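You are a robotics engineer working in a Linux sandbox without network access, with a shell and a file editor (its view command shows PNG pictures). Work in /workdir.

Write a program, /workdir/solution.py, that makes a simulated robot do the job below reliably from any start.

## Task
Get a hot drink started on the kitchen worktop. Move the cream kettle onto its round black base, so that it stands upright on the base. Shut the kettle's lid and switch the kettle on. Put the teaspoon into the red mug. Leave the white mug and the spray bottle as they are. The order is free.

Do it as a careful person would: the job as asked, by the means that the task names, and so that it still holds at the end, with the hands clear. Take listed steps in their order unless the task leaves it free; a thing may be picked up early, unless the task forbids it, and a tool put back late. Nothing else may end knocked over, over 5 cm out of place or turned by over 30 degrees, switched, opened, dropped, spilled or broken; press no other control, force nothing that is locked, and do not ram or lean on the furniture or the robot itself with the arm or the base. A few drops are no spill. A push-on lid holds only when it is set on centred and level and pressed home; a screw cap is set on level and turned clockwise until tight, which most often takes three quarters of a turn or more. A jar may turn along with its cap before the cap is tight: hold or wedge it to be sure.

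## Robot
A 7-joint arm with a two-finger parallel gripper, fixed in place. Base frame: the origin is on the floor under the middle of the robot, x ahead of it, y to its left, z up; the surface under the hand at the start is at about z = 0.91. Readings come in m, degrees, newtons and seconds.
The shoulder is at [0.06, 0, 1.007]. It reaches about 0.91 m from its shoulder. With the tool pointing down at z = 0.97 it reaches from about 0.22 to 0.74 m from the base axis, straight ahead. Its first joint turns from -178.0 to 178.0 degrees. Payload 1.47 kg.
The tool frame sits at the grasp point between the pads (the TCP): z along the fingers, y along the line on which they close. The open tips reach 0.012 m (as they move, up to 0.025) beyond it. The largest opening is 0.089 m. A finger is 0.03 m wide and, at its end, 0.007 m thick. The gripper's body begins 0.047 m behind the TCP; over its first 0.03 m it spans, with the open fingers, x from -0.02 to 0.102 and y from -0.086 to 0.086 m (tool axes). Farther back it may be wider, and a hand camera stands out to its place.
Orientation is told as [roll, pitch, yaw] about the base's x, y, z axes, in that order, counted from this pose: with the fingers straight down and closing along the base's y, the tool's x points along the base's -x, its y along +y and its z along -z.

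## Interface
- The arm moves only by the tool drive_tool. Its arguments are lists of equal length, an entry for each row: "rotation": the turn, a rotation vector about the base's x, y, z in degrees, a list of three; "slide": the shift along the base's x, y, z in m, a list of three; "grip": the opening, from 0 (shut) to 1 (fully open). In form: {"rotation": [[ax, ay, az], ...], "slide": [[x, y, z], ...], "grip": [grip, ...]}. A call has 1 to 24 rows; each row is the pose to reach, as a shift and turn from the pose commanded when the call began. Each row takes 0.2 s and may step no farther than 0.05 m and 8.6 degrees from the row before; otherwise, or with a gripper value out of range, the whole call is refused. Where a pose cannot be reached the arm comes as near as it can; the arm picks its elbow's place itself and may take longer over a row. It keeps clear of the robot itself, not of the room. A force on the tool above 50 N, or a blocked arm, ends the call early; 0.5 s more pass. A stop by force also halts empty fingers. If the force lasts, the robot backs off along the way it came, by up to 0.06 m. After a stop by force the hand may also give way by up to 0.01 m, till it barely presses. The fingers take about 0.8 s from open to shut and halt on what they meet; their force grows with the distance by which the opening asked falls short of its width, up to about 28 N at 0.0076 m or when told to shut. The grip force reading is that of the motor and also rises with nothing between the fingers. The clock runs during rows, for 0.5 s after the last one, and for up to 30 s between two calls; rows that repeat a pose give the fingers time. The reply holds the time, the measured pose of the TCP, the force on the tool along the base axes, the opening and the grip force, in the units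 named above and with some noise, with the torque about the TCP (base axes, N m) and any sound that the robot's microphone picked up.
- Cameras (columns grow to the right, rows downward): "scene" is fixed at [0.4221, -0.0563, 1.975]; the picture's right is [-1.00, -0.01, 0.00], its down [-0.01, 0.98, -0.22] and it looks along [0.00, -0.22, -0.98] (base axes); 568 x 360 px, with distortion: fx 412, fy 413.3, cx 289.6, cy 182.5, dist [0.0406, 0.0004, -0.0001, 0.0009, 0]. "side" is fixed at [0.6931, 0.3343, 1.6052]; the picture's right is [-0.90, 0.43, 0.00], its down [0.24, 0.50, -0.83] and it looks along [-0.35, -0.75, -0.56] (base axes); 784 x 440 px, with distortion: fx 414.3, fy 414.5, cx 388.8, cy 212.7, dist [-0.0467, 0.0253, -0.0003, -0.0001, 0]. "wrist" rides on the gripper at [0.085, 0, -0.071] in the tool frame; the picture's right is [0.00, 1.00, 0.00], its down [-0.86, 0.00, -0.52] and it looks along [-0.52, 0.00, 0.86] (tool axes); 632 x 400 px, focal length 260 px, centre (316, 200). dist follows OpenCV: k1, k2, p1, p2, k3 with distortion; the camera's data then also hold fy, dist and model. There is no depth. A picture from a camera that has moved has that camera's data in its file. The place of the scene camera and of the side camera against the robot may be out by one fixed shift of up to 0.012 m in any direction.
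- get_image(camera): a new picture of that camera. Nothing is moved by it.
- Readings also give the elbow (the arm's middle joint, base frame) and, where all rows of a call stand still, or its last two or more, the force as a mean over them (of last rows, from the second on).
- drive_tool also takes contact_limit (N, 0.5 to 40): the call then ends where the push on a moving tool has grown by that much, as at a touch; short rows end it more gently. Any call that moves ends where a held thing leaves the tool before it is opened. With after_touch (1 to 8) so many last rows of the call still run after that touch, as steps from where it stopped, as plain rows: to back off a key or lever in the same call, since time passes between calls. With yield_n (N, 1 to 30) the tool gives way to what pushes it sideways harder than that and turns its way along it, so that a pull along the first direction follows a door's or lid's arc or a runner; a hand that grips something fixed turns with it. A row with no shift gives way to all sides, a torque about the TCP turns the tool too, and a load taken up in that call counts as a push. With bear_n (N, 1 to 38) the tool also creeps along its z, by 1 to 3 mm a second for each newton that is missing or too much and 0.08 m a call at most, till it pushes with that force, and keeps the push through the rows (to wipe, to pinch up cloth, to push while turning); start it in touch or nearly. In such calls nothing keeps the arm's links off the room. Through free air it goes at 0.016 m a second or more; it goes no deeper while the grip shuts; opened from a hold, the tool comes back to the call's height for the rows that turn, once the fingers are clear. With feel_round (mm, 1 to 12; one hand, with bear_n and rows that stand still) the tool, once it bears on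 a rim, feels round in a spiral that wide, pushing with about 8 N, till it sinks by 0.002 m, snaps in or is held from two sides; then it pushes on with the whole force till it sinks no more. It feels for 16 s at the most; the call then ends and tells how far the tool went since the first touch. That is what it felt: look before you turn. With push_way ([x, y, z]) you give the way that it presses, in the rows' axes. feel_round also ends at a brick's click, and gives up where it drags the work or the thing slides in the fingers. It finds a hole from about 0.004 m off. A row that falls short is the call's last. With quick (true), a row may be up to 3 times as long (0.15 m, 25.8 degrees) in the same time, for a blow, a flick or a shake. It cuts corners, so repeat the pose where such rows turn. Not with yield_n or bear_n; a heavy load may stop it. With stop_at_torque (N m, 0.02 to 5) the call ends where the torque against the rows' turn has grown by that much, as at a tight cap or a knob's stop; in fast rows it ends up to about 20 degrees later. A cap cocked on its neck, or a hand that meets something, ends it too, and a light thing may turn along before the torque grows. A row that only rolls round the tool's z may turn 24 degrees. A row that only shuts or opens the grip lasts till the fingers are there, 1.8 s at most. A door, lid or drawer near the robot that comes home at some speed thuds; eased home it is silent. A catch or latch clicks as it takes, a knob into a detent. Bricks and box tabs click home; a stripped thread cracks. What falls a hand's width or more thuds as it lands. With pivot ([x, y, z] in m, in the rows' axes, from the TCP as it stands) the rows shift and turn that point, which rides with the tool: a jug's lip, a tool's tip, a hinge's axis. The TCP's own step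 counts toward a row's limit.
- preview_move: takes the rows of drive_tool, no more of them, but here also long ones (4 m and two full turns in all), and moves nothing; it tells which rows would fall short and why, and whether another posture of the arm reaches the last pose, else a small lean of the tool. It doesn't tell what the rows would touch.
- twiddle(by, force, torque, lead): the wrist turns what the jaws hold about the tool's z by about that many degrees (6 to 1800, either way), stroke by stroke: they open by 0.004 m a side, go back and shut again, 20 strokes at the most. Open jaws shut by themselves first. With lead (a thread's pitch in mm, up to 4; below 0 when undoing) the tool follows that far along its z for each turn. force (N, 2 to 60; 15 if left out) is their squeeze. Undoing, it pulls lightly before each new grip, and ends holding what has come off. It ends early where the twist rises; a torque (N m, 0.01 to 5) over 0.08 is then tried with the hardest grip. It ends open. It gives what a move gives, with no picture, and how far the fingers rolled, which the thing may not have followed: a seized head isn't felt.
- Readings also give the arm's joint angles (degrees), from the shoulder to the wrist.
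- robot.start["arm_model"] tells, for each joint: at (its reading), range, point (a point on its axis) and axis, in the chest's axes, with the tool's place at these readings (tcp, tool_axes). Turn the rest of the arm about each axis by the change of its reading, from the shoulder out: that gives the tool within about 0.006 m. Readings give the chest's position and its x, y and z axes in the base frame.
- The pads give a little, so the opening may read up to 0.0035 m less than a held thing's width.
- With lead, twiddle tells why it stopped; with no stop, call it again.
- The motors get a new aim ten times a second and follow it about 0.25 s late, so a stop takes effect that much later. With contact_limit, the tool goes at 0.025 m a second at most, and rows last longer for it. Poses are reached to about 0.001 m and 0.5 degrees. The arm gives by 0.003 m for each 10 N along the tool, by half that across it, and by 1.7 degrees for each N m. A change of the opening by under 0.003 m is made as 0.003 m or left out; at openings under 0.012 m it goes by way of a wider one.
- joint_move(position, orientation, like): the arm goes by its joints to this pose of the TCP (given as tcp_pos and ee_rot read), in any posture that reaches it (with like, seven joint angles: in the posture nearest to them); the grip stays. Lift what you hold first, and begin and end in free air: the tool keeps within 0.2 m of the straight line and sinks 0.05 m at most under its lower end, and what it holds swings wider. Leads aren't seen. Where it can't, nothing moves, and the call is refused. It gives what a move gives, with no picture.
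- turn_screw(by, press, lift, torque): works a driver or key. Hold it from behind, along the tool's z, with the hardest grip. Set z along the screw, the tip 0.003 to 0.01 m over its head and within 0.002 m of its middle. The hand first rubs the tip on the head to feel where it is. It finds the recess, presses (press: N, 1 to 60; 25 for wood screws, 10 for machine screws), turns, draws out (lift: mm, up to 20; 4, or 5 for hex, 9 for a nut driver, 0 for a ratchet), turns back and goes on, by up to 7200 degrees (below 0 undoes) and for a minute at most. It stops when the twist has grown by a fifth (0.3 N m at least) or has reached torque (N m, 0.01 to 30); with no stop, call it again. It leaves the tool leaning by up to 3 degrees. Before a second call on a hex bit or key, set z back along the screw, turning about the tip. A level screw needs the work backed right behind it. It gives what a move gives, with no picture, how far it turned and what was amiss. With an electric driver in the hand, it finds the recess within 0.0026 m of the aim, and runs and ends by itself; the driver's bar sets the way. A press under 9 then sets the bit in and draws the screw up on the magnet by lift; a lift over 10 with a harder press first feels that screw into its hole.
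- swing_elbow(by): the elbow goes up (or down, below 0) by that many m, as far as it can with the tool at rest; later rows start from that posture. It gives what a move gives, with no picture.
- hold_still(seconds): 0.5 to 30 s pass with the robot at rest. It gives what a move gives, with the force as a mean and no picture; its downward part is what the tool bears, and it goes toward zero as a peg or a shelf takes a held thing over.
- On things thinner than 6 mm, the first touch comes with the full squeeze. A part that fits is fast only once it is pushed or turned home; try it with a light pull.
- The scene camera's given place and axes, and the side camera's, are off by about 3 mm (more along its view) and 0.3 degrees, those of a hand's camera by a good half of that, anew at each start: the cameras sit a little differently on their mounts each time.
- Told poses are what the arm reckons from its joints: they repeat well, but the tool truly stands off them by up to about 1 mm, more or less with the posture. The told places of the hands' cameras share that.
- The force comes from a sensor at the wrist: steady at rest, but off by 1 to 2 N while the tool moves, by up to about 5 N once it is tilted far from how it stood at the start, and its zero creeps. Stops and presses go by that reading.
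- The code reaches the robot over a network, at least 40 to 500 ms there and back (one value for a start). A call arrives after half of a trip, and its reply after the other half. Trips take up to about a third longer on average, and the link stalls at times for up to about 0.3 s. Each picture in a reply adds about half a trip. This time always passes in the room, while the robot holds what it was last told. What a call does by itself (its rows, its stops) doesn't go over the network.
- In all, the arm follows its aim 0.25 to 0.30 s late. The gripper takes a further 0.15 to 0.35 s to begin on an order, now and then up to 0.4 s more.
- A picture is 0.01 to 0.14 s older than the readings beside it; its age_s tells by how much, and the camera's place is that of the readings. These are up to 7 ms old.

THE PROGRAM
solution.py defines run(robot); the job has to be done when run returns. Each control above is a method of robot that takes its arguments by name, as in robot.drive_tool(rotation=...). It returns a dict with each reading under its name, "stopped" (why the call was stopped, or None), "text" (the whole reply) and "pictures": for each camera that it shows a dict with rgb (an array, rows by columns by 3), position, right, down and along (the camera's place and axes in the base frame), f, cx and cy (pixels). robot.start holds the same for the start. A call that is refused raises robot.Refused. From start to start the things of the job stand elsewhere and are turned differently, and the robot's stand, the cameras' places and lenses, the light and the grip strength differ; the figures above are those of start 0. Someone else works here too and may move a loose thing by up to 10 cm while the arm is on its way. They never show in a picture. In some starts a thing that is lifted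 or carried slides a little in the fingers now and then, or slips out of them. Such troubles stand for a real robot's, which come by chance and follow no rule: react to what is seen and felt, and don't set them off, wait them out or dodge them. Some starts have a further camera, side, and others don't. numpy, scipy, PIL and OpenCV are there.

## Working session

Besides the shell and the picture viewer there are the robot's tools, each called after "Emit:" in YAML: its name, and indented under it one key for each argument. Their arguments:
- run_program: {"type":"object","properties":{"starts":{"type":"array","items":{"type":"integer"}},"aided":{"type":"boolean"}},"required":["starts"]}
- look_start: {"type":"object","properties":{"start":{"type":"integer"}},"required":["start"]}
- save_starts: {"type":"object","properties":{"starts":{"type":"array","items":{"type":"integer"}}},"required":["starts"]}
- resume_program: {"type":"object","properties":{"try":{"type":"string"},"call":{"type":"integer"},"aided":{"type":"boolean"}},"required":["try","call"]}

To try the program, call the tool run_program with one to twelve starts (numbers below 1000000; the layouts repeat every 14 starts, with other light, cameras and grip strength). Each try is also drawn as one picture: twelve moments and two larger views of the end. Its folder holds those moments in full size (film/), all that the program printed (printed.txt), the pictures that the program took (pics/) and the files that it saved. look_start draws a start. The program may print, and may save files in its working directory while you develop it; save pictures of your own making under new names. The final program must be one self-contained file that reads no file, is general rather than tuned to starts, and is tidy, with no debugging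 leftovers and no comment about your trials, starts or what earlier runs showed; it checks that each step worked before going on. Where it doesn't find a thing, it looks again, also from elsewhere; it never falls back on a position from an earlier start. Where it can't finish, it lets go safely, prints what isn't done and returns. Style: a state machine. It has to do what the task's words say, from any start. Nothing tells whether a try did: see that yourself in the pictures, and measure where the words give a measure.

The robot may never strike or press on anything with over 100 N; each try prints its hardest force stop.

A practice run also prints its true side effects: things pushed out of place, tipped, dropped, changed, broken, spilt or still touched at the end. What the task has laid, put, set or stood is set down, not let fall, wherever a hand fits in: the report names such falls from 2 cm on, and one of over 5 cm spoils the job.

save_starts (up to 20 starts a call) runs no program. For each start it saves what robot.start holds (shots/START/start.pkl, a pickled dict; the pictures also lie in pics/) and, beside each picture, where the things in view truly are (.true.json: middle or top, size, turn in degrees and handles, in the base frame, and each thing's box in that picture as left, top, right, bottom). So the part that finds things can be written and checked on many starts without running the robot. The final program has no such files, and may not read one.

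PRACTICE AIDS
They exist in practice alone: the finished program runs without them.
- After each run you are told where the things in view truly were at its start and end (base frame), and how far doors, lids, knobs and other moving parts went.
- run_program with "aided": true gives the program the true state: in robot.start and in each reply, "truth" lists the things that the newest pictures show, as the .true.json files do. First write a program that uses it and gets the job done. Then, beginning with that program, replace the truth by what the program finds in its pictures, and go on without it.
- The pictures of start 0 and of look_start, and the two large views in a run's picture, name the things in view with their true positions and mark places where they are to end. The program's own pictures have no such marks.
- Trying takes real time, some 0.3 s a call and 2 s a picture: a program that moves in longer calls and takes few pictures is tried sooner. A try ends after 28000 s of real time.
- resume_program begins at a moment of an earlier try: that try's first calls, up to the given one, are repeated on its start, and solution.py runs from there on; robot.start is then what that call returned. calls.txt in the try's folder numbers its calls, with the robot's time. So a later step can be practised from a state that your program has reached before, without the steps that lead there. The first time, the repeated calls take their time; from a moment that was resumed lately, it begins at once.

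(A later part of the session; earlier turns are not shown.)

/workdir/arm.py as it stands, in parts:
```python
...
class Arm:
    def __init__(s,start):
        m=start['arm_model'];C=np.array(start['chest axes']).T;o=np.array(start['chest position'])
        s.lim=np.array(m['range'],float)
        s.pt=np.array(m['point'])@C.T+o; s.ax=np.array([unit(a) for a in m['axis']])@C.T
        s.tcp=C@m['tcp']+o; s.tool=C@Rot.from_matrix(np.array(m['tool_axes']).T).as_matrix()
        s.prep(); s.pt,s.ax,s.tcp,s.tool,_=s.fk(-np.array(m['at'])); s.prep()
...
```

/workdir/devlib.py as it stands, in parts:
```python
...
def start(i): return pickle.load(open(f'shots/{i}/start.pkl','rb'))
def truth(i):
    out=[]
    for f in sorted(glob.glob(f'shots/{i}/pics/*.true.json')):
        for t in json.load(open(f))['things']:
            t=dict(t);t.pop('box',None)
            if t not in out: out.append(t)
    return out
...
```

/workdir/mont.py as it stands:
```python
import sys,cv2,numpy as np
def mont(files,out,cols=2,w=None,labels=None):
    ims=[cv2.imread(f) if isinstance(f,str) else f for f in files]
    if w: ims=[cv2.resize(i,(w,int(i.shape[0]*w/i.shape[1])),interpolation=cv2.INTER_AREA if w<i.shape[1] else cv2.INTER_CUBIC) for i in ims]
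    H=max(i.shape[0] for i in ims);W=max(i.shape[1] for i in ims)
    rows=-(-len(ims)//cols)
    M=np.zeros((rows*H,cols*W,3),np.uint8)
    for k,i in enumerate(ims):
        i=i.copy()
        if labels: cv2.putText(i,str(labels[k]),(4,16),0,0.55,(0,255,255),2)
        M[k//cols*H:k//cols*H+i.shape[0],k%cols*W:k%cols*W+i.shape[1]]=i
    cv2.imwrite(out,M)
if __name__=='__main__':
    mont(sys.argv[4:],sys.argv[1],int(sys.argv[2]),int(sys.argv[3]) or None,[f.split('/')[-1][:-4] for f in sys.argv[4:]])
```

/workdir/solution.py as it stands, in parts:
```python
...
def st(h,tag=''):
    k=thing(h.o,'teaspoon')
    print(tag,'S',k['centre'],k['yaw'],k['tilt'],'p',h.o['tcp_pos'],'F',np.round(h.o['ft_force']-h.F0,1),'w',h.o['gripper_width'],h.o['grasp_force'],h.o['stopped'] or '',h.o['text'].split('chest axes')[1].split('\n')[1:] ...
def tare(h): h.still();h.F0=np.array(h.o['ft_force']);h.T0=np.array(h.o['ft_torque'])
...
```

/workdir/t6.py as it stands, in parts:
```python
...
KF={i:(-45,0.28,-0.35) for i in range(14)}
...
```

View /workdir/v/a.png

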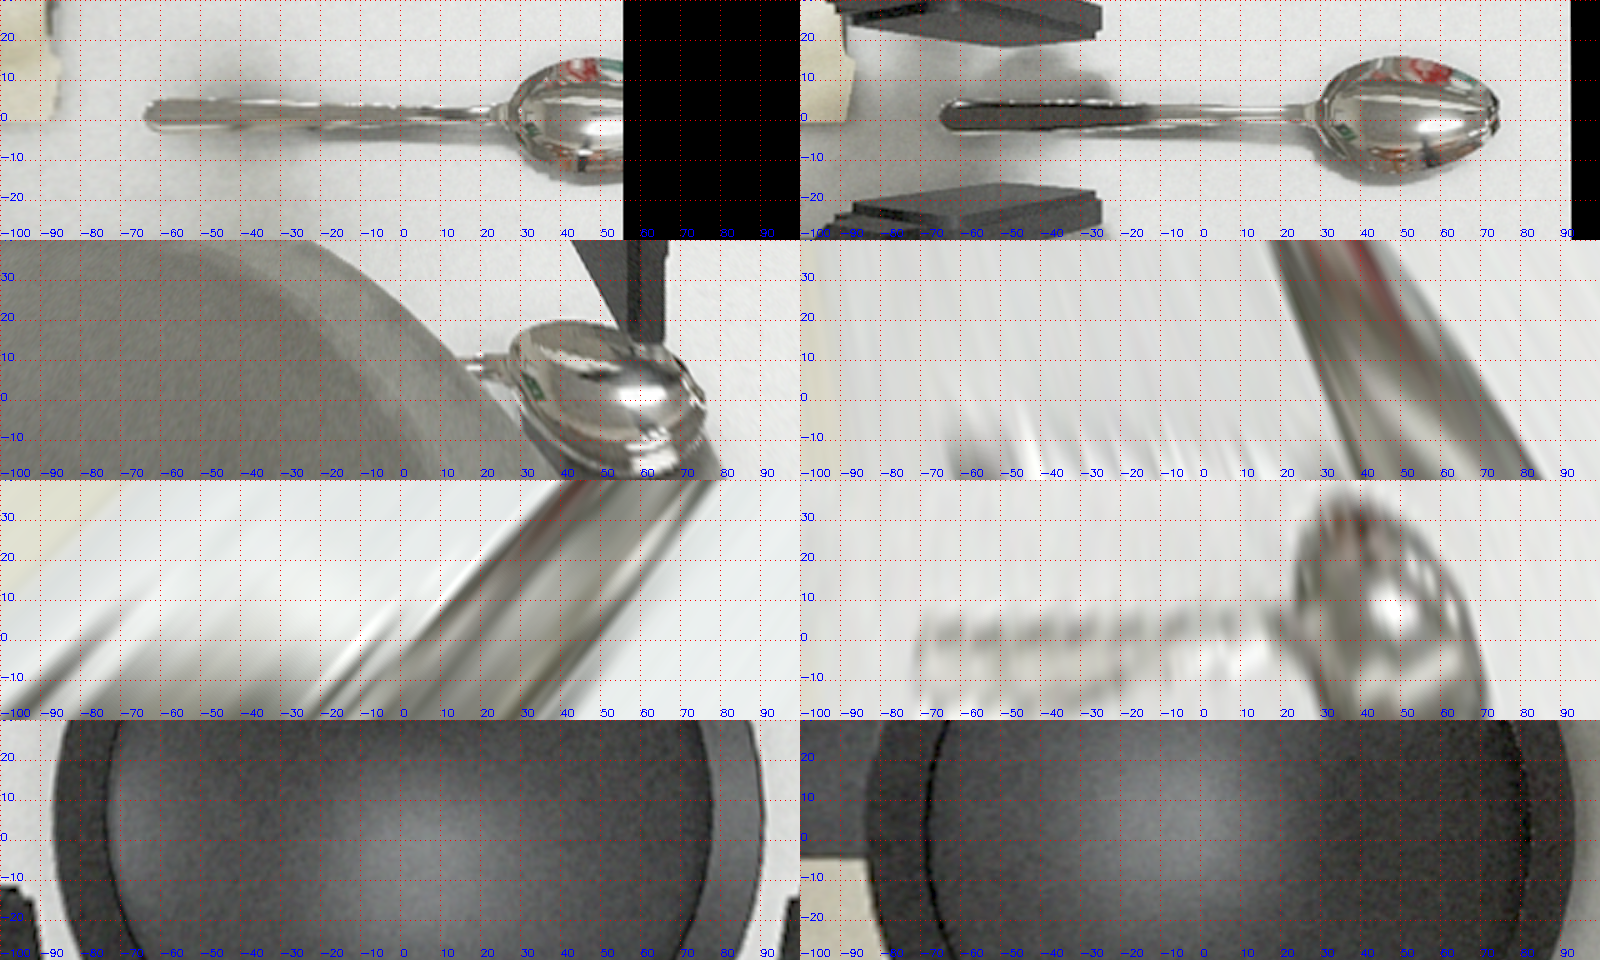

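```bash
cd /workdir
cat > p1_core.py <<'E'
"""Put the teaspoon into the red mug, move the kettle onto its base, shut its lid, switch it on.

A state machine (class Job) does the steps. Things are found by fitting simple shape models to the
pictures. Every move is chosen from many candidates, each simulated with a model of the arm and room.
Units are metres and degrees; poses are 4 x 4 matrices in the robot's base frame.
"""
import itertools
from collections import namedtuple

import cv2
import numpy as np
from scipy.optimize import minimize
from scipy.spatial.transform import Rotation

X, Y, Z = np.eye(3)
TOP = 0.91
FULL_OPENING = 0.0888


class Trouble(Exception):
    """A step did not go as expected."""


# ---------------------------------------------------------------- geometry

def unit(v):
    return v / np.linalg.norm(v, axis=-1, keepdims=True)


def heading(angle):
    angle = np.radians(angle)
    return np.stack([np.cos(angle), np.sin(angle), 0 * angle], -1)


def bearing(v):
    return np.degrees(np.arctan2(v[..., 1], v[..., 0]))


def wrap(angle):
    return (angle + 180) % 360 - 180


def sind(angle):
    return np.sin(np.radians(angle))


def cosd(angle):
    return np.cos(np.radians(angle))


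def pose(position=(0, 0, 0), axes=np.eye(3)):
    frame = np.eye(4)
    frame[:3, :3], frame[:3, 3] = axes, position
    return frame


def turned(axis, angle):
    return pose(axes=Rotation.from_rotvec(axis * angle, degrees=True).as_matrix())


def pointing(z, x):
    """Axes with the given z, and with x as near the given one as can be."""
    z = unit(z)
    x = unit(x - z * (x @ z))
    return np.stack([x, np.cross(z, x), z], 1)


def standing(x, y, yaw=0.0, z=TOP):
    return pose((x, y, z)) @ turned(Z, yaw)


def at(frame, points):
    return np.asarray(points) @ frame[:3, :3].T + frame[:3, 3]


def apart(a, b):
    """The level distance between two frames."""
    return float(np.linalg.norm(a[:2, 3] - b[:2, 3]))


def yaw_of(frame):
    return float(bearing(frame[:3, 0]))


def turn_between(a, b):
    """The rotation vectors (radians) that take the frames a to the frames b."""
    return Rotation.from_matrix(b[..., :3, :3] @ np.swapaxes(a[..., :3, :3], -1, -2)).as_rotvec()


def between(a, b, part):
    """The frames that lie this part of the way from a to b."""
    out = a + (b - a) * part
    out[..., :3, :3] = Rotation.from_rotvec(turn_between(a, b) * part).as_matrix() @ a[..., :3, :3]
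    return out


def steps_needed(a, b, shift, turn):
    far = np.linalg.norm(b[..., :3, 3] - a[..., :3, 3], axis=-1).max() / shift
    wide = np.degrees(np.linalg.norm(turn_between(a, b), axis=-1)).max() / turn
    return max(1, int(np.ceil(max(far, wide))))


def beads(radius, *corners, gap=None):
    """Balls (x, y, z, r) strung along a line through the corners."""
    points = [np.array(corners[0], float)]
    for a, b in zip(corners, corners[1:]):
        count = int(np.ceil(np.linalg.norm(np.subtract(b, a)) / (gap or radius)))
        points += list(np.linspace(a, b, count + 1)[1:])
    return np.c_[points, np.full(len(points), radius)]


def balls_at(frame, balls):
    return np.c_[at(frame, balls[:, :3]), balls[:, 3]]


# ---------------------------------------------------------------- shapes

# The room's frame is at the worktop's front right corner: x to the wall, y to the sink.
DEPTH = 0.62
SINK = ((0.09, 0.775), (0.595, 1.365))
FURNITURE = {
    "top": ((0, -0.7, -1), (0.7, 2.4, 0)),
    "wall": ((0.605, -1.5, -1), (1.5, 2.5, 2)),
    "cupboards": ((0.275, -0.01, 0.55), (0.7, 2.5, 2)),
    "microwave": ((0.10, -0.62, -0.1), (0.53, -0.09, 0.25)),
    "tap": ((0.32, 0.96, 0), (0.6, 1.12, 0.35)),
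}

# The kettle's frame is in the middle of its foot, with x towards the handle.
KETTLE_WALL = ((0.012, 0.0775), (0.03, 0.078), (0.19, 0.0625))
HANDLE = ((0.06, 0, 0.181), (0.1, 0, 0.181), (0.117, 0, 0.173), (0.125, 0, 0.155), (0.125, 0, 0.07),
          (0.119, 0, 0.056), (0.104, 0, 0.047), (0.072, 0, 0.041))
HANDLE_RADIUS = 0.0115
BAR_X, ARM_Z = 0.125, 0.181
LID_HINGE, LID_OPEN = np.array([0.0616, 0, 0.199]), 82.0
KNOB = np.array([-0.0745, 0, 0.026])
SWITCH_SIDE, SWITCH_ON = -60.0, 14.0
SWITCH_HINGE, PADDLE = np.array([0.0723, 0, 0.022]), np.array([0.041, 0, 0.004])
KETTLE_WEIGHT = 14.0
BASE_RADIUS, BASE_RIM, BASE_FLOOR = 0.0895, 0.023, 0.017
MUG_RADIUS, MUG_HEIGHT, MUG_FLOOR = 0.039, 0.095, 0.008
MUG_HANDLE = ((0.038, 0, 0.078), (0.058, 0, 0.079), (0.071, 0, 0.062), (0.064, 0, 0.038), (0.038, 0, 0.024))

# The teaspoon's frame is on the worktop under its middle, with x towards the bowl.
SPOON_END, SPOON_NECK, SPOON_TIP = np.array([[-0.069, 0, 0.002], [0.026, 0, 0.011], [0.071, 0, 0.008]])
SPOON_BALLS = np.vstack([beads(0.006, SPOON_END, SPOON_NECK, gap=0.015), beads(0.013, (0.04, 0, 0.008), (0.058, 0, 0.007))])
KETTLE_BALLS = np.vstack([beads(0.082, (0, 0, 0.02), (0, 0, 0.13), gap=0.04), beads(0.02, (-0.062, 0, 0.19)),
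                          beads(0.068, (0.045, 0, 0.255)), beads(0.016, *HANDLE[2:6], gap=0.04),
                          beads(0.018, 0.112 * heading(SWITCH_SIDE) + 0.02 * Z)])


def lid_frame(angle):
    return pose(LID_HINGE) @ turned(Y, angle)


def switch_frame(angle):
    return turned(Z, SWITCH_SIDE) @ pose(SWITCH_HINGE) @ turned(Y, angle)


def tip_reach(opening):
    """How far the finger tips stand beyond the TCP."""
    return np.interp(opening, [0, 0.03, 0.06, FULL_OPENING], [0.025, 0.025, 0.0215, 0.012])


def hand_balls(opening):
    """The hand in the tool's frame: the balls of the pads, and those of the rest."""
    tip, half = tip_reach(opening), opening / 2
    knuckle = [np.interp(opening, [0, 0.045, FULL_OPENING], v) for v in ([0.045, 0.063, 0.079], [-0.044, -0.051, -0.068])]
    pads, rest = [], []
    for side in (-1, 1):
        for x in (-0.009, 0.009):
            pads.append(beads(0.0065, (x, side * (half + 0.005), tip - 0.006), (x, side * (half + 0.006), tip - 0.032), gap=0.014))
        rest.append(beads(0.012, (0, side * (half + 0.009), tip - 0.046)))
        rest.append(beads(0.008, (0, side * knuckle[0], knuckle[1])))
        rest.append(beads(0.028, (0, side * 0.029, -0.072)))
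        rest.append(beads(0.036, (0, side * 0.019, -0.105)))
    rest += [beads(0.026, (0, 0, -0.07)), beads(0.048, (0, 0, -0.145)), beads(0.028, (-0.04, 0, -0.101)),
             beads(0.021, (0.093, 0, -0.083)), beads(0.012, (0.068, 0, -0.104), (0.048, 0, -0.117), gap=0.03)]
    return np.vstack(pads), np.vstack(rest)


def lowest_tip(axes):
    """The middle of the shut fingers' lowest edge, from the TCP."""
    slope = np.clip(axes[2, :2] / 0.15, -1, 1)
    return axes @ np.r_[-slope * (0.015, 0.007), tip_reach(0)]


# ---------------------------------------------------------------- the arm

# Balls round each link, from the shoulder, with all joints at zero.
LINKS = {
    1: beads(0.054, (0, 0, 0), (0, 0.072, 0), (0, 0.07, 0.12), (0, 0, 0.17), gap=0.075),
    2: beads(0.056, (0.02, 0, 0.22), (0.0525, 0.012, 0.293), gap=0.09),
    3: beads(0.051, (0.0525, -0.072, 0.293), (-0.025, -0.072, 0.38), (-0.025, 0, 0.38), (-0.025, 0, 0.44), gap=0.065),
    4: beads(0.046, (-0.025, 0, 0.49), (-0.025, -0.065, 0.575), (-0.025, -0.068, 0.6355), gap=0.065),
    5: np.vstack([beads(0.05, (-0.025, 0.005, 0.6355), (-0.101, 0, 0.63), gap=0.04),
                  beads(0.046, (-0.101, 0, 0.605), (-0.101, 0, 0.7), gap=0.05)]),
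}
LINK_OF = np.concatenate([[link] * len(balls) for link, balls in LINKS.items()])
# The robot's own column, and its mast with the head: x, y, inner and outer radius, foot and top.
ROBOT_POSTS = [(0.06, 0, -1, 0.07, 0, 0.93), (-0.115, 0.165, -1, 0.04, 0, 1.6), (-0.09, 0.17, -1, 0.12, 1.5, 1.8)]


class Arm:
    """Kinematics for many postures at once."""

    def __init__(self, start):
        model = start["arm_model"]
        chest = pose(start["chest position"], np.transpose(start["chest axes"]))
        self.low, self.high = np.transpose(model["range"])
        self.points = at(chest, model["point"])
        self.axes = unit(np.array(model["axis"]) @ chest[:3, :3].T)
        self.tool = chest @ pose(model["tcp"], Rotation.from_matrix(np.transpose(model["tool_axes"])).as_matrix())
        links, tool = self.forward(-np.array([model["at"]]))
        self.points, self.axes = (v[0] for v in self.joint_lines(links))
        self.tool, self.shoulder = tool[0], self.points[1]

    def forward(self, q):
        """How far each link has moved from the zero posture, and the tool's pose."""
        cross = np.cross(np.eye(3), self.axes[:, None])
        angle = np.radians(q)[..., None, None]
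        links = np.zeros(q.shape + (4, 4))
        links[..., :3, :3] = np.eye(3) + np.sin(angle) * cross + (1 - np.cos(angle)) * (cross @ cross)
        links[..., :3, 3] = self.points - (links[..., :3, :3] @ self.points[..., None])[..., 0]
        links[..., 3, 3] = 1
        for joint in range(1, 7):
            links[:, joint] = links[:, joint - 1] @ links[:, joint]
        return links, links[:, 6] @ self.tool

    def joint_lines(self, links):
        points = (links[..., :3, :3] @ self.points[..., None])[..., 0] + links[..., :3, 3]
        return points, (links[..., :3, :3] @ self.axes[..., None])[..., 0]

    def solve(self, goals, q, rounds):
        """Go to the goals by the least joint motion, as the robot does. Gives postures and what is left."""
        for remaining in range(rounds, -1, -1):
            links, tool = self.forward(q)
            error = np.c_[goals[:, :3, 3] - tool[:, :3, 3], 0.3 * turn_between(tool, goals)]
            if not remaining:
                return q, np.linalg.norm(error, axis=1)
            points, axes = self.joint_lines(links)
            rates = np.concatenate([np.cross(axes, tool[:, None, :3, 3] - points), 0.3 * axes], 2)
            square = rates.transpose(0, 2, 1) @ rates + 5e-5 * np.eye(6)
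            step = np.degrees(rates @ np.linalg.solve(square, error[..., None]))[..., 0]
            q = q + step / np.maximum(1, np.abs(step).max(1, keepdims=True) / 25)

    def postures(self, goals):
        """Postures for each goal, with the elbow and wrist either way. Gives the goals' indices too."""
        ways = list(itertools.product((0, -35, 35, -70, 70), (-1, 1)))
        index = np.repeat(np.arange(len(goals)), len(ways))
        swing, flip = np.tile(np.transpose(ways), len(goals))
        goals = goals[index]
        wrist = goals[:, :3, 3] - 0.25 * goals[:, :3, 2] - self.shoulder
        reach = np.linalg.norm(wrist, axis=1)
        bend = 2 * np.degrees(np.arccos(np.clip(reach / 0.68, 0, 0.97)))
        lean = 80 - np.degrees(np.arcsin(wrist[:, 2] / reach)) - bend / 2
        q = np.zeros((len(goals), 7))
        q[:, :4] = np.c_[bearing(wrist) + swing * np.where(lean > 0, 0.7, 1), lean, -swing, bend + 22]
        left = self.forward(q)[0][:, 3, :3, :3].transpose(0, 2, 1) @ goals[:, :3, :3] @ self.tool[:3, :3].T
        q[:, 4] = bearing(flip[:, None] * left[:, :, 2])
        q[:, 5] = flip * np.degrees(np.arccos(np.clip(left[:, 2, 2], -1, 1)))
        q[:, 6] = bearing(flip[:, None] * left[:, 2] * (-1, 1, 1))
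        q, error = self.solve(goals, q, 10)
        q = wrap(q)
        good = (error < 5e-4) & (self.slack(q) > 0)
        return index[good], q[good]

    def slack(self, q):
        """How far the postures keep from the joints' ends and from a stretched or folded elbow."""
        ends = np.minimum(q - self.low, self.high - q).min(1) - 6
        return np.minimum(ends, np.minimum(q[:, 3] - 32, 166 - q[:, 3]))

    def balls(self, q, *riders):
        """Balls round the links, and the given balls of the tool's frame, for each posture."""
        links, tool = self.forward(q)

        def carried(frames, balls):
            balls = np.broadcast_to(balls, (len(q),) + balls.shape[-2:])
            centres = balls[..., :3] @ frames[:, :3, :3].transpose(0, 2, 1) + frames[:, None, :3, 3]
            return np.concatenate([centres, balls[..., 3:]], -1)
        own = [carried(links[:, link], balls + np.r_[self.shoulder, 0]) for link, balls in LINKS.items()]
        return [np.concatenate(own, 1)] + [carried(tool, balls) for balls in riders]


# ---------------------------------------------------------------- obstacles and planning

class Obstacles:
    """Named boxes in the room's frame, upright tubes and groups of balls."""

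    def __init__(self, room):
        self.into_room = np.linalg.inv(room)
        self.boxes = list(FURNITURE.items())
        self.tubes, self.groups = [], []

    def add_tube(self, name, frame, outer, foot, top, inner=-1):
        self.tubes.append((name, (*frame[:2, 3], inner, outer, frame[2, 3] + foot, frame[2, 3] + top)))

    def add_balls(self, name, frame, balls):
        self.groups.append((name, balls_at(frame, balls)))

    def add_kettle(self, frame, lid):
        for radius, top in ((0.078, 0.07), (0.073, 0.11), (0.069, 0.15), (0.066, 0.2)):
            self.add_tube("kettle", frame, radius, 0, top)
        self.add_balls("kettle", frame, beads(0.016, (-0.064, 0, 0.185)))
        self.add_balls("handle", frame, beads(HANDLE_RADIUS, *HANDLE, gap=0.018))
        self.add_balls("switch", frame @ switch_frame(0), beads(0.013, PADDLE - 0.006 * Z))
        disc = [(x - 0.062, y, 0.002, 0.014) for x in np.arange(-0.04, 0.05, 0.02) for y in np.arange(-0.05, 0.06, 0.02)
                if np.hypot(x, y) < 0.056]
        self.add_balls("lid", frame @ lid_frame(lid), np.vstack([disc, beads(0.014, KNOB - 0.01 * Z)]))

    def gap(self, balls, skip=()):
        """The least distance of each row of balls from the obstacles."""
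        local = at(self.into_room, balls[..., :3])
        least = np.full(balls.shape[:-1], 1.0)
        for name, (low, high) in self.boxes:
            if name not in skip:
                out = np.maximum(low - local, local - high)
                least = np.minimum(least, np.linalg.norm(np.maximum(out, 0), axis=-1) + np.minimum(out.max(-1), 0))
        gaps = [(least - balls[..., 3]).min(-1)]
        gaps += [tube_gap(balls, tube) for name, tube in self.tubes if name not in skip]
        gaps += [ball_gap(balls, group[None]) for name, group in self.groups if name not in skip]
        return np.min(gaps, 0)


def tube_gap(balls, tube):
    x, y, inner, outer, foot, top = tube
    radius = np.hypot(balls[..., 0] - x, balls[..., 1] - y)
    across, up = np.maximum(inner - radius, radius - outer), np.maximum(foot - balls[..., 2], balls[..., 2] - top)
    distance = np.hypot(np.maximum(across, 0), np.maximum(up, 0)) + np.minimum(np.maximum(across, up), 0)
    return (distance - balls[..., 3]).min(-1)


def ball_gap(a, b):
    squares = (a[..., :3] ** 2).sum(-1)[:, :, None] + (b[..., :3] ** 2).sum(-1)[:, None] \
        - 2 * a[..., :3] @ b[..., :3].transpose(0, 2, 1)
    return (np.sqrt(np.maximum(squares, 0)) - a[..., 3][:, :, None] - b[..., 3][:, None]).min((1, 2))


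# One stretch of a move. touch: what the pads may touch; near: what the hand may come close to;
# laden: whether the option's load rides along; rests: what that load may touch.
Leg = namedtuple("Leg", "obstacles opening touch near laden rests", defaults=((), (), False, ()))
# One way of doing a move: a pose for the end of each leg, a cost, the load's balls in the tool's frame.
Option = namedtuple("Option", "poses cost load note", defaults=(0.0, None, None))
Plan = namedtuple("Plan", "poses first last score note")


class Planner:
    LINK_MARGIN, HAND_MARGIN, NEAR_MARGIN = 0.015, 0.008, 0.001

    def __init__(self, arm):
        self.arm = arm
        self.random = np.random.default_rng(0)

    def room_left(self, q, leg, load=None):
        """The clearance of each posture beyond the margins."""
        riders = hand_balls(leg.opening) + ((load,) if leg.laden else ())
        links, pads, rest, *carried = self.arm.balls(q, *riders)
        things = leg.obstacles
        hand = np.concatenate([pads[:, ::3], rest] + carried, 1)
        gaps = [things.gap(links) - self.LINK_MARGIN,
                things.gap(rest, leg.touch + leg.near) - self.HAND_MARGIN,
                things.gap(pads, leg.touch + leg.near) - self.HAND_MARGIN,
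                tube_gap(np.concatenate([links[:, LINK_OF > 2], hand], 1), ROBOT_POSTS[0]) - 0.01,
                ball_gap(hand, links[:, LINK_OF < 5]) - 0.005,
                ball_gap(links[:, LINK_OF == 5], links[:, LINK_OF < 3]) - 0.005]
        gaps += [tube_gap(np.concatenate([links, hand], 1), post) - 0.02 for post in ROBOT_POSTS[1:]]
        gaps += [things.gap(balls, leg.rests) - 0.004 for balls in carried]
        gaps = np.min(gaps, 0)
        if leg.touch or leg.near:
            close = np.minimum(things.gap(rest), things.gap(pads, leg.touch)) - self.NEAR_MARGIN
            gaps = np.minimum(gaps, 4 * close)
        return gaps

    def simulate(self, poses, loads, legs, index, q):
        """Follow the options from these postures. Gives those that work, with their ends and scores."""
        first, gap, slack = q, np.full(len(q), 1.0), np.full(len(q), 180.0)
        for k, leg in enumerate(legs):
            before = max(k - 1, 0)
            count = steps_needed(poses[index, before], poses[index, k], 0.02, 6) if len(q) else 0
            for step in range(1, count + 1):
                goals = between(poses[index, before], poses[index, k], step / count)
                new, error = self.arm.solve(goals, q, 3)
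                slack = np.minimum(slack, self.arm.slack(new))
                gap = np.minimum(gap, self.room_left(new, leg, loads[index] if leg.laden else None))
                good = (error < 1e-3) & (np.abs(new - q).max(1) < 14) & (slack > 0) & (gap > 0)
                index, first, q, gap, slack = (v[good] for v in (index, first, new, gap, slack))
                if not len(q):
                    break
        return index, first, q, np.minimum(gap, 0.025) / 0.0125 + np.minimum(slack, 25) / 25

    def plans(self, options, legs, now, from_here=False):
        """The options that work, best first. With from_here they begin in the present posture."""
        if not options:
            return []
        poses = np.array([option.poses for option in options])
        loads = np.array([option.load for option in options]) if options[0].load is not None else None
        if from_here:
            index, q = np.arange(len(options)), np.tile(now, (len(options), 1))
        else:
            index, q = self.arm.postures(poses[:, 0])
        index, first, last, score = self.simulate(poses, loads, legs, index, q)
        score -= np.array([option.cost for option in options])[index] + np.linalg.norm(first - now, axis=1) / 250
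        return [Plan(poses[index[k]], first[k], last[k], score[k], options[index[k]].note) for k in np.argsort(-score)]

    def free_lines(self, starts, ends, leg, load):
        """Which straight joint moves are free. Their ends may lie closer to things than their middles."""
        starts, ends = np.broadcast_arrays(np.atleast_2d(starts), np.atleast_2d(ends))
        length = np.abs(ends - starts).max(1)
        begin = min(0.0, self.room_left(starts[:1], leg, load)[0] - 0.002)
        alive = np.arange(len(starts))
        for part in self.random.permutation(np.linspace(0, 1, int(length.max() / 3) + 2)):
            q = starts[alive] + (ends[alive] - starts[alive]) * part
            along = length[alive]
            wanted = np.minimum(0.015, np.minimum(begin + 0.0008 * along * part, 0.0008 * along * (1 - part) - 0.002))
            alive = alive[self.room_left(q, leg, load) > wanted]
            if not len(alive):
                break
        return np.isin(np.arange(len(starts)), alive)

    def route(self, start, goal, leg, load=None):
        """Postures that lead from start to goal in straight joint moves, or None."""
        if self.free_lines(start, goal, leg, load)[0]:
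            return [goal]
        for spread in (15, 35):
            vias = start + (goal - start) * self.random.random((400, 1)) + self.random.normal(0, spread, (400, 7))
            vias[::2, 1] = self.random.uniform(-45, 5, 200)
            vias[::2, 3] = self.random.uniform(70, 130, 200)
            vias = vias[(self.arm.slack(vias) > 0) & (self.room_left(vias, leg, load) > 0.03)]
            if not len(vias):
                continue
            out, on = self.free_lines(start, vias, leg, load), self.free_lines(goal, vias, leg, load)
            to_via, from_via = (np.linalg.norm(vias - end, axis=1) for end in (start, goal))
            if (out & on).any():
                return [vias[np.argmin(np.where(out & on, to_via + from_via, np.inf))], goal]
            pairs = list(itertools.product(np.flatnonzero(out), np.flatnonzero(on)))
            pairs.sort(key=lambda p: to_via[p[0]] + np.linalg.norm(vias[p[0]] - vias[p[1]]) + from_via[p[1]])
            if pairs:
                a, b = np.transpose(pairs[:150])
                free = np.flatnonzero(self.free_lines(vias[a], vias[b], leg, load))
                if len(free):
                    return [vias[a[free[0]]], vias[b[free[0]]], goal]
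        return None
E
cat > t8.py <<'E'
from devlib import *
from t6 import KF
from p1_core import *
import time
def layout(i):
    a,u0,v0=KF[i];room=turned(Z,a)@pose((u0,v0,TOP));T=truth(i);g=lambda n:[t for t in T if t['name']==n]
    k=g('kettle')[0];c=np.array(k['centre'])-0.0316*heading(k['yaw'])
    mg=lambda m:standing(*(np.array(m['centre'])-0.019*heading(m['yaw']))[:2],m['yaw'])
    wh=room@standing(0.2,0.52,-50,0)@pose((-0.019,0,0))
    reds=[mg(m) for m in g('mug') if apart(mg(m),wh)>0.03]
    s=g('teaspoon')[0];b=g('kettle base')[0]
    return dict(room=room,kettle=standing(c[0],c[1],k['yaw']),base=standing(*b.get('top',b.get('centre'))[:2]),red=reds[0],white=wh,bottle=room@standing(.48,.6,-90,0),spoon=standing(*s['centre'][:2],s['yaw']))
if __name__=='__main__':
  np.set_printoptions(precision=3,suppress=True,linewidth=150)
  for i in range(14):
    L=layout(i);inv=np.linalg.inv(L['room']);print(i,*['%s %s %d'%(k,(inv@v)[:2,3],yaw_of(inv@v)) for k,v in L.items() if k in('kettle','base','red','spoon')])
  s=start(6);A=Arm(s);q=np.array([s['joint angles']]);print(A.forward(q)[1],s['tcp_pos'])
  g=pose((.5,.1,1.1),pointing(X-Z,Z));t=time.time();print(A.postures(g[None]));
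  t=time.time();A.postures(np.array([g]*300));print(time.time()-t)
E
python3 t8.py
```

```text
0 kettle [0.449 0.409] -167 base [0.376 0.165] 45 red [0.231 0.713] 0 spoon [0.062 0.59 ] -119
1 kettle [0.526 0.413] -82 base [0.265 0.149] 45 red [0.366 0.624] -141 spoon [0.095 0.719] 104
2 kettle [0.287 0.291] 5 base [0.363 0.087] 0 red [0.383 0.643] -109 spoon [0.13  0.639] 179
3 kettle [0.471 0.434] -96 base [0.273 0.091] 45 red [0.097 0.743] -177 spoon [0.244 0.672] 40
4 kettle [0.373 0.275] 101 base [0.111 0.162] 0 red [0.103 0.719] -3 spoon [0.031 0.576] 87
5 kettle [0.37 0.45] -89 base [0.376 0.166] 45 red [0.066 0.527] 91 spoon [0.059 0.703] -46
6 kettle [0.459 0.361] 177 base [0.103 0.285] 0 red [0.246 0.658] 119 spoon [0.093 0.546] 100
7 kettle [0.37 0.45] -89 base [0.232 0.128] 45 red [0.351 0.639] -100 spoon [0.063 0.527] -119
8 kettle [0.37 0.45] -89 base [0.372 0.168] 45 red [0.359 0.65 ] 120 spoon [0.051 0.718] -59
9 kettle [0.371 0.45 ] -89 base [0.385 0.156] 45 red [0.345 0.65 ] -84 spoon [0.177 0.714] -13
10 kettle [0.482 0.264] -171 base [0.14  0.169] 45 red [0.122 0.742] -4 spoon [0.074 0.553] 86
11 kettle [0.533 0.316] -77 base [0.268 0.127] 89 red [0.305 0.693] -115 spoon [0.062 0.646] 167
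12 kettle [0.528 0.413] -74 base [0.468 0.106] 45 red [0.28  0.662] 54 spoon [0.071 0.679] -131
13 kettle [0.467 0.44 ] -168 base [0.435 0.108] 45 red [0.219 0.701] -35 spoon [0.062 0.727] -1
[[[-1.    -0.     0.     0.314]
  [-0.     1.     0.     0.063]
  [-0.     0.    -1.     1.297]
  [ 0.     0.     0.     1.   ]]] [0.3141, 0.0628, 1.2968]
(array([0, 0, 0, 0, 0, 0, 0, 0, 0]), array([[  27.073,  -12.164,   -0.668,  113.302,  150.997,  -40.728, -137.966],
       [  21.187,  -33.858,   -5.4  ,  144.35 ,  -30.167,   28.502,   36.879],
       [  -3.398,  -13.245,   22.957,  112.04 ,  164.526,  -38.529, -150.531],
       [  -3.648,  -35.727,   17.559,  145.749,   -0.713,   24.69 ,   15.379],
       [  65.933,  -15.39 ,  -30.955,  115.555,  135.008,  -45.838, -123.779],
       [  53.152,  -39.446,  -30.293,  141.338,  -56.158,   41.457,   54.824],
       [ -12.   ,  -37.641,   25.474,  145.551,   11.26 ,   25.179,    6.606],
       [  94.826,  -24.714,  -49.697,  118.229,  118.775,  -55.506, -111.016],
       [  71.844,  -48.346,  -40.92 ,  139.744,  -68.765,   54.383,   62.054]]))
0.17454934120178223
```

```bash
cd /workdir && ls -la && wc -l *.py
```

```text
total 116
drwxr-xr-x  8 agent agent  4096 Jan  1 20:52 .
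drwxr-xr-x 22 root  root   4096 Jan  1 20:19 ..
drwxr-xr-x  2 agent agent  4096 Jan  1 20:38 __pycache__
-rw-r--r--  1 agent agent  2780 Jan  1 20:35 arm.py
-rw-r--r--  1 agent agent  1840 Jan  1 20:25 devlib.py
-rw-r--r--  1 agent agent  2870 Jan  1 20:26 hand.py
-rw-r--r--  1 agent agent   170 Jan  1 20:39 last.sh
-rw-r--r--  1 agent agent   791 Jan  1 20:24 mont.py
-rw-r--r--  1 agent agent 20989 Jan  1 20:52 p1_core.py
drwxr-xr-x  2 agent agent  4096 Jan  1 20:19 pics
drwxr-xr-x  9 agent agent  4096 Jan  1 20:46 runs
drwxr-xr-x 16 agent agent  4096 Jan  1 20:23 shots
-rw-r--r--  1 agent agent  1543 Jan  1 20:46 solution.py
drwxr-xr-x  3 agent agent  4096 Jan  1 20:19 start0
-rw-r--r--  1 agent agent   920 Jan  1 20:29 t1.py
-rw-r--r--  1 agent agent   688 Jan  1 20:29 t2.py
-rw-r--r--  1 agent agent   702 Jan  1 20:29 t3.py
-rw-r--r--  1 agent agent   873 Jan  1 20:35 t4.py
-rw-r--r--  1 agent agent  1176 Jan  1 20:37 t5.py
-rw-r--r--  1 agent agent  1678 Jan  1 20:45 t6.py
-rw-r--r--  1 agent agent  1609 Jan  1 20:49 t7.py
-rw-r--r--  1 agent agent  1229 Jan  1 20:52 t8.py
drwxr-xr-x  2 agent agent  4096 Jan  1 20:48 v
   45 arm.py
   40 devlib.py
   45 hand.py
   14 mont.py
  442 p1_core.py
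   29 solution.py
   17 t1.py
   13 t2.py
   12 t3.py
   10 t4.py
   16 t5.py
   28 t6.py
   19 t7.py
   19 t8.py
  749 total
```

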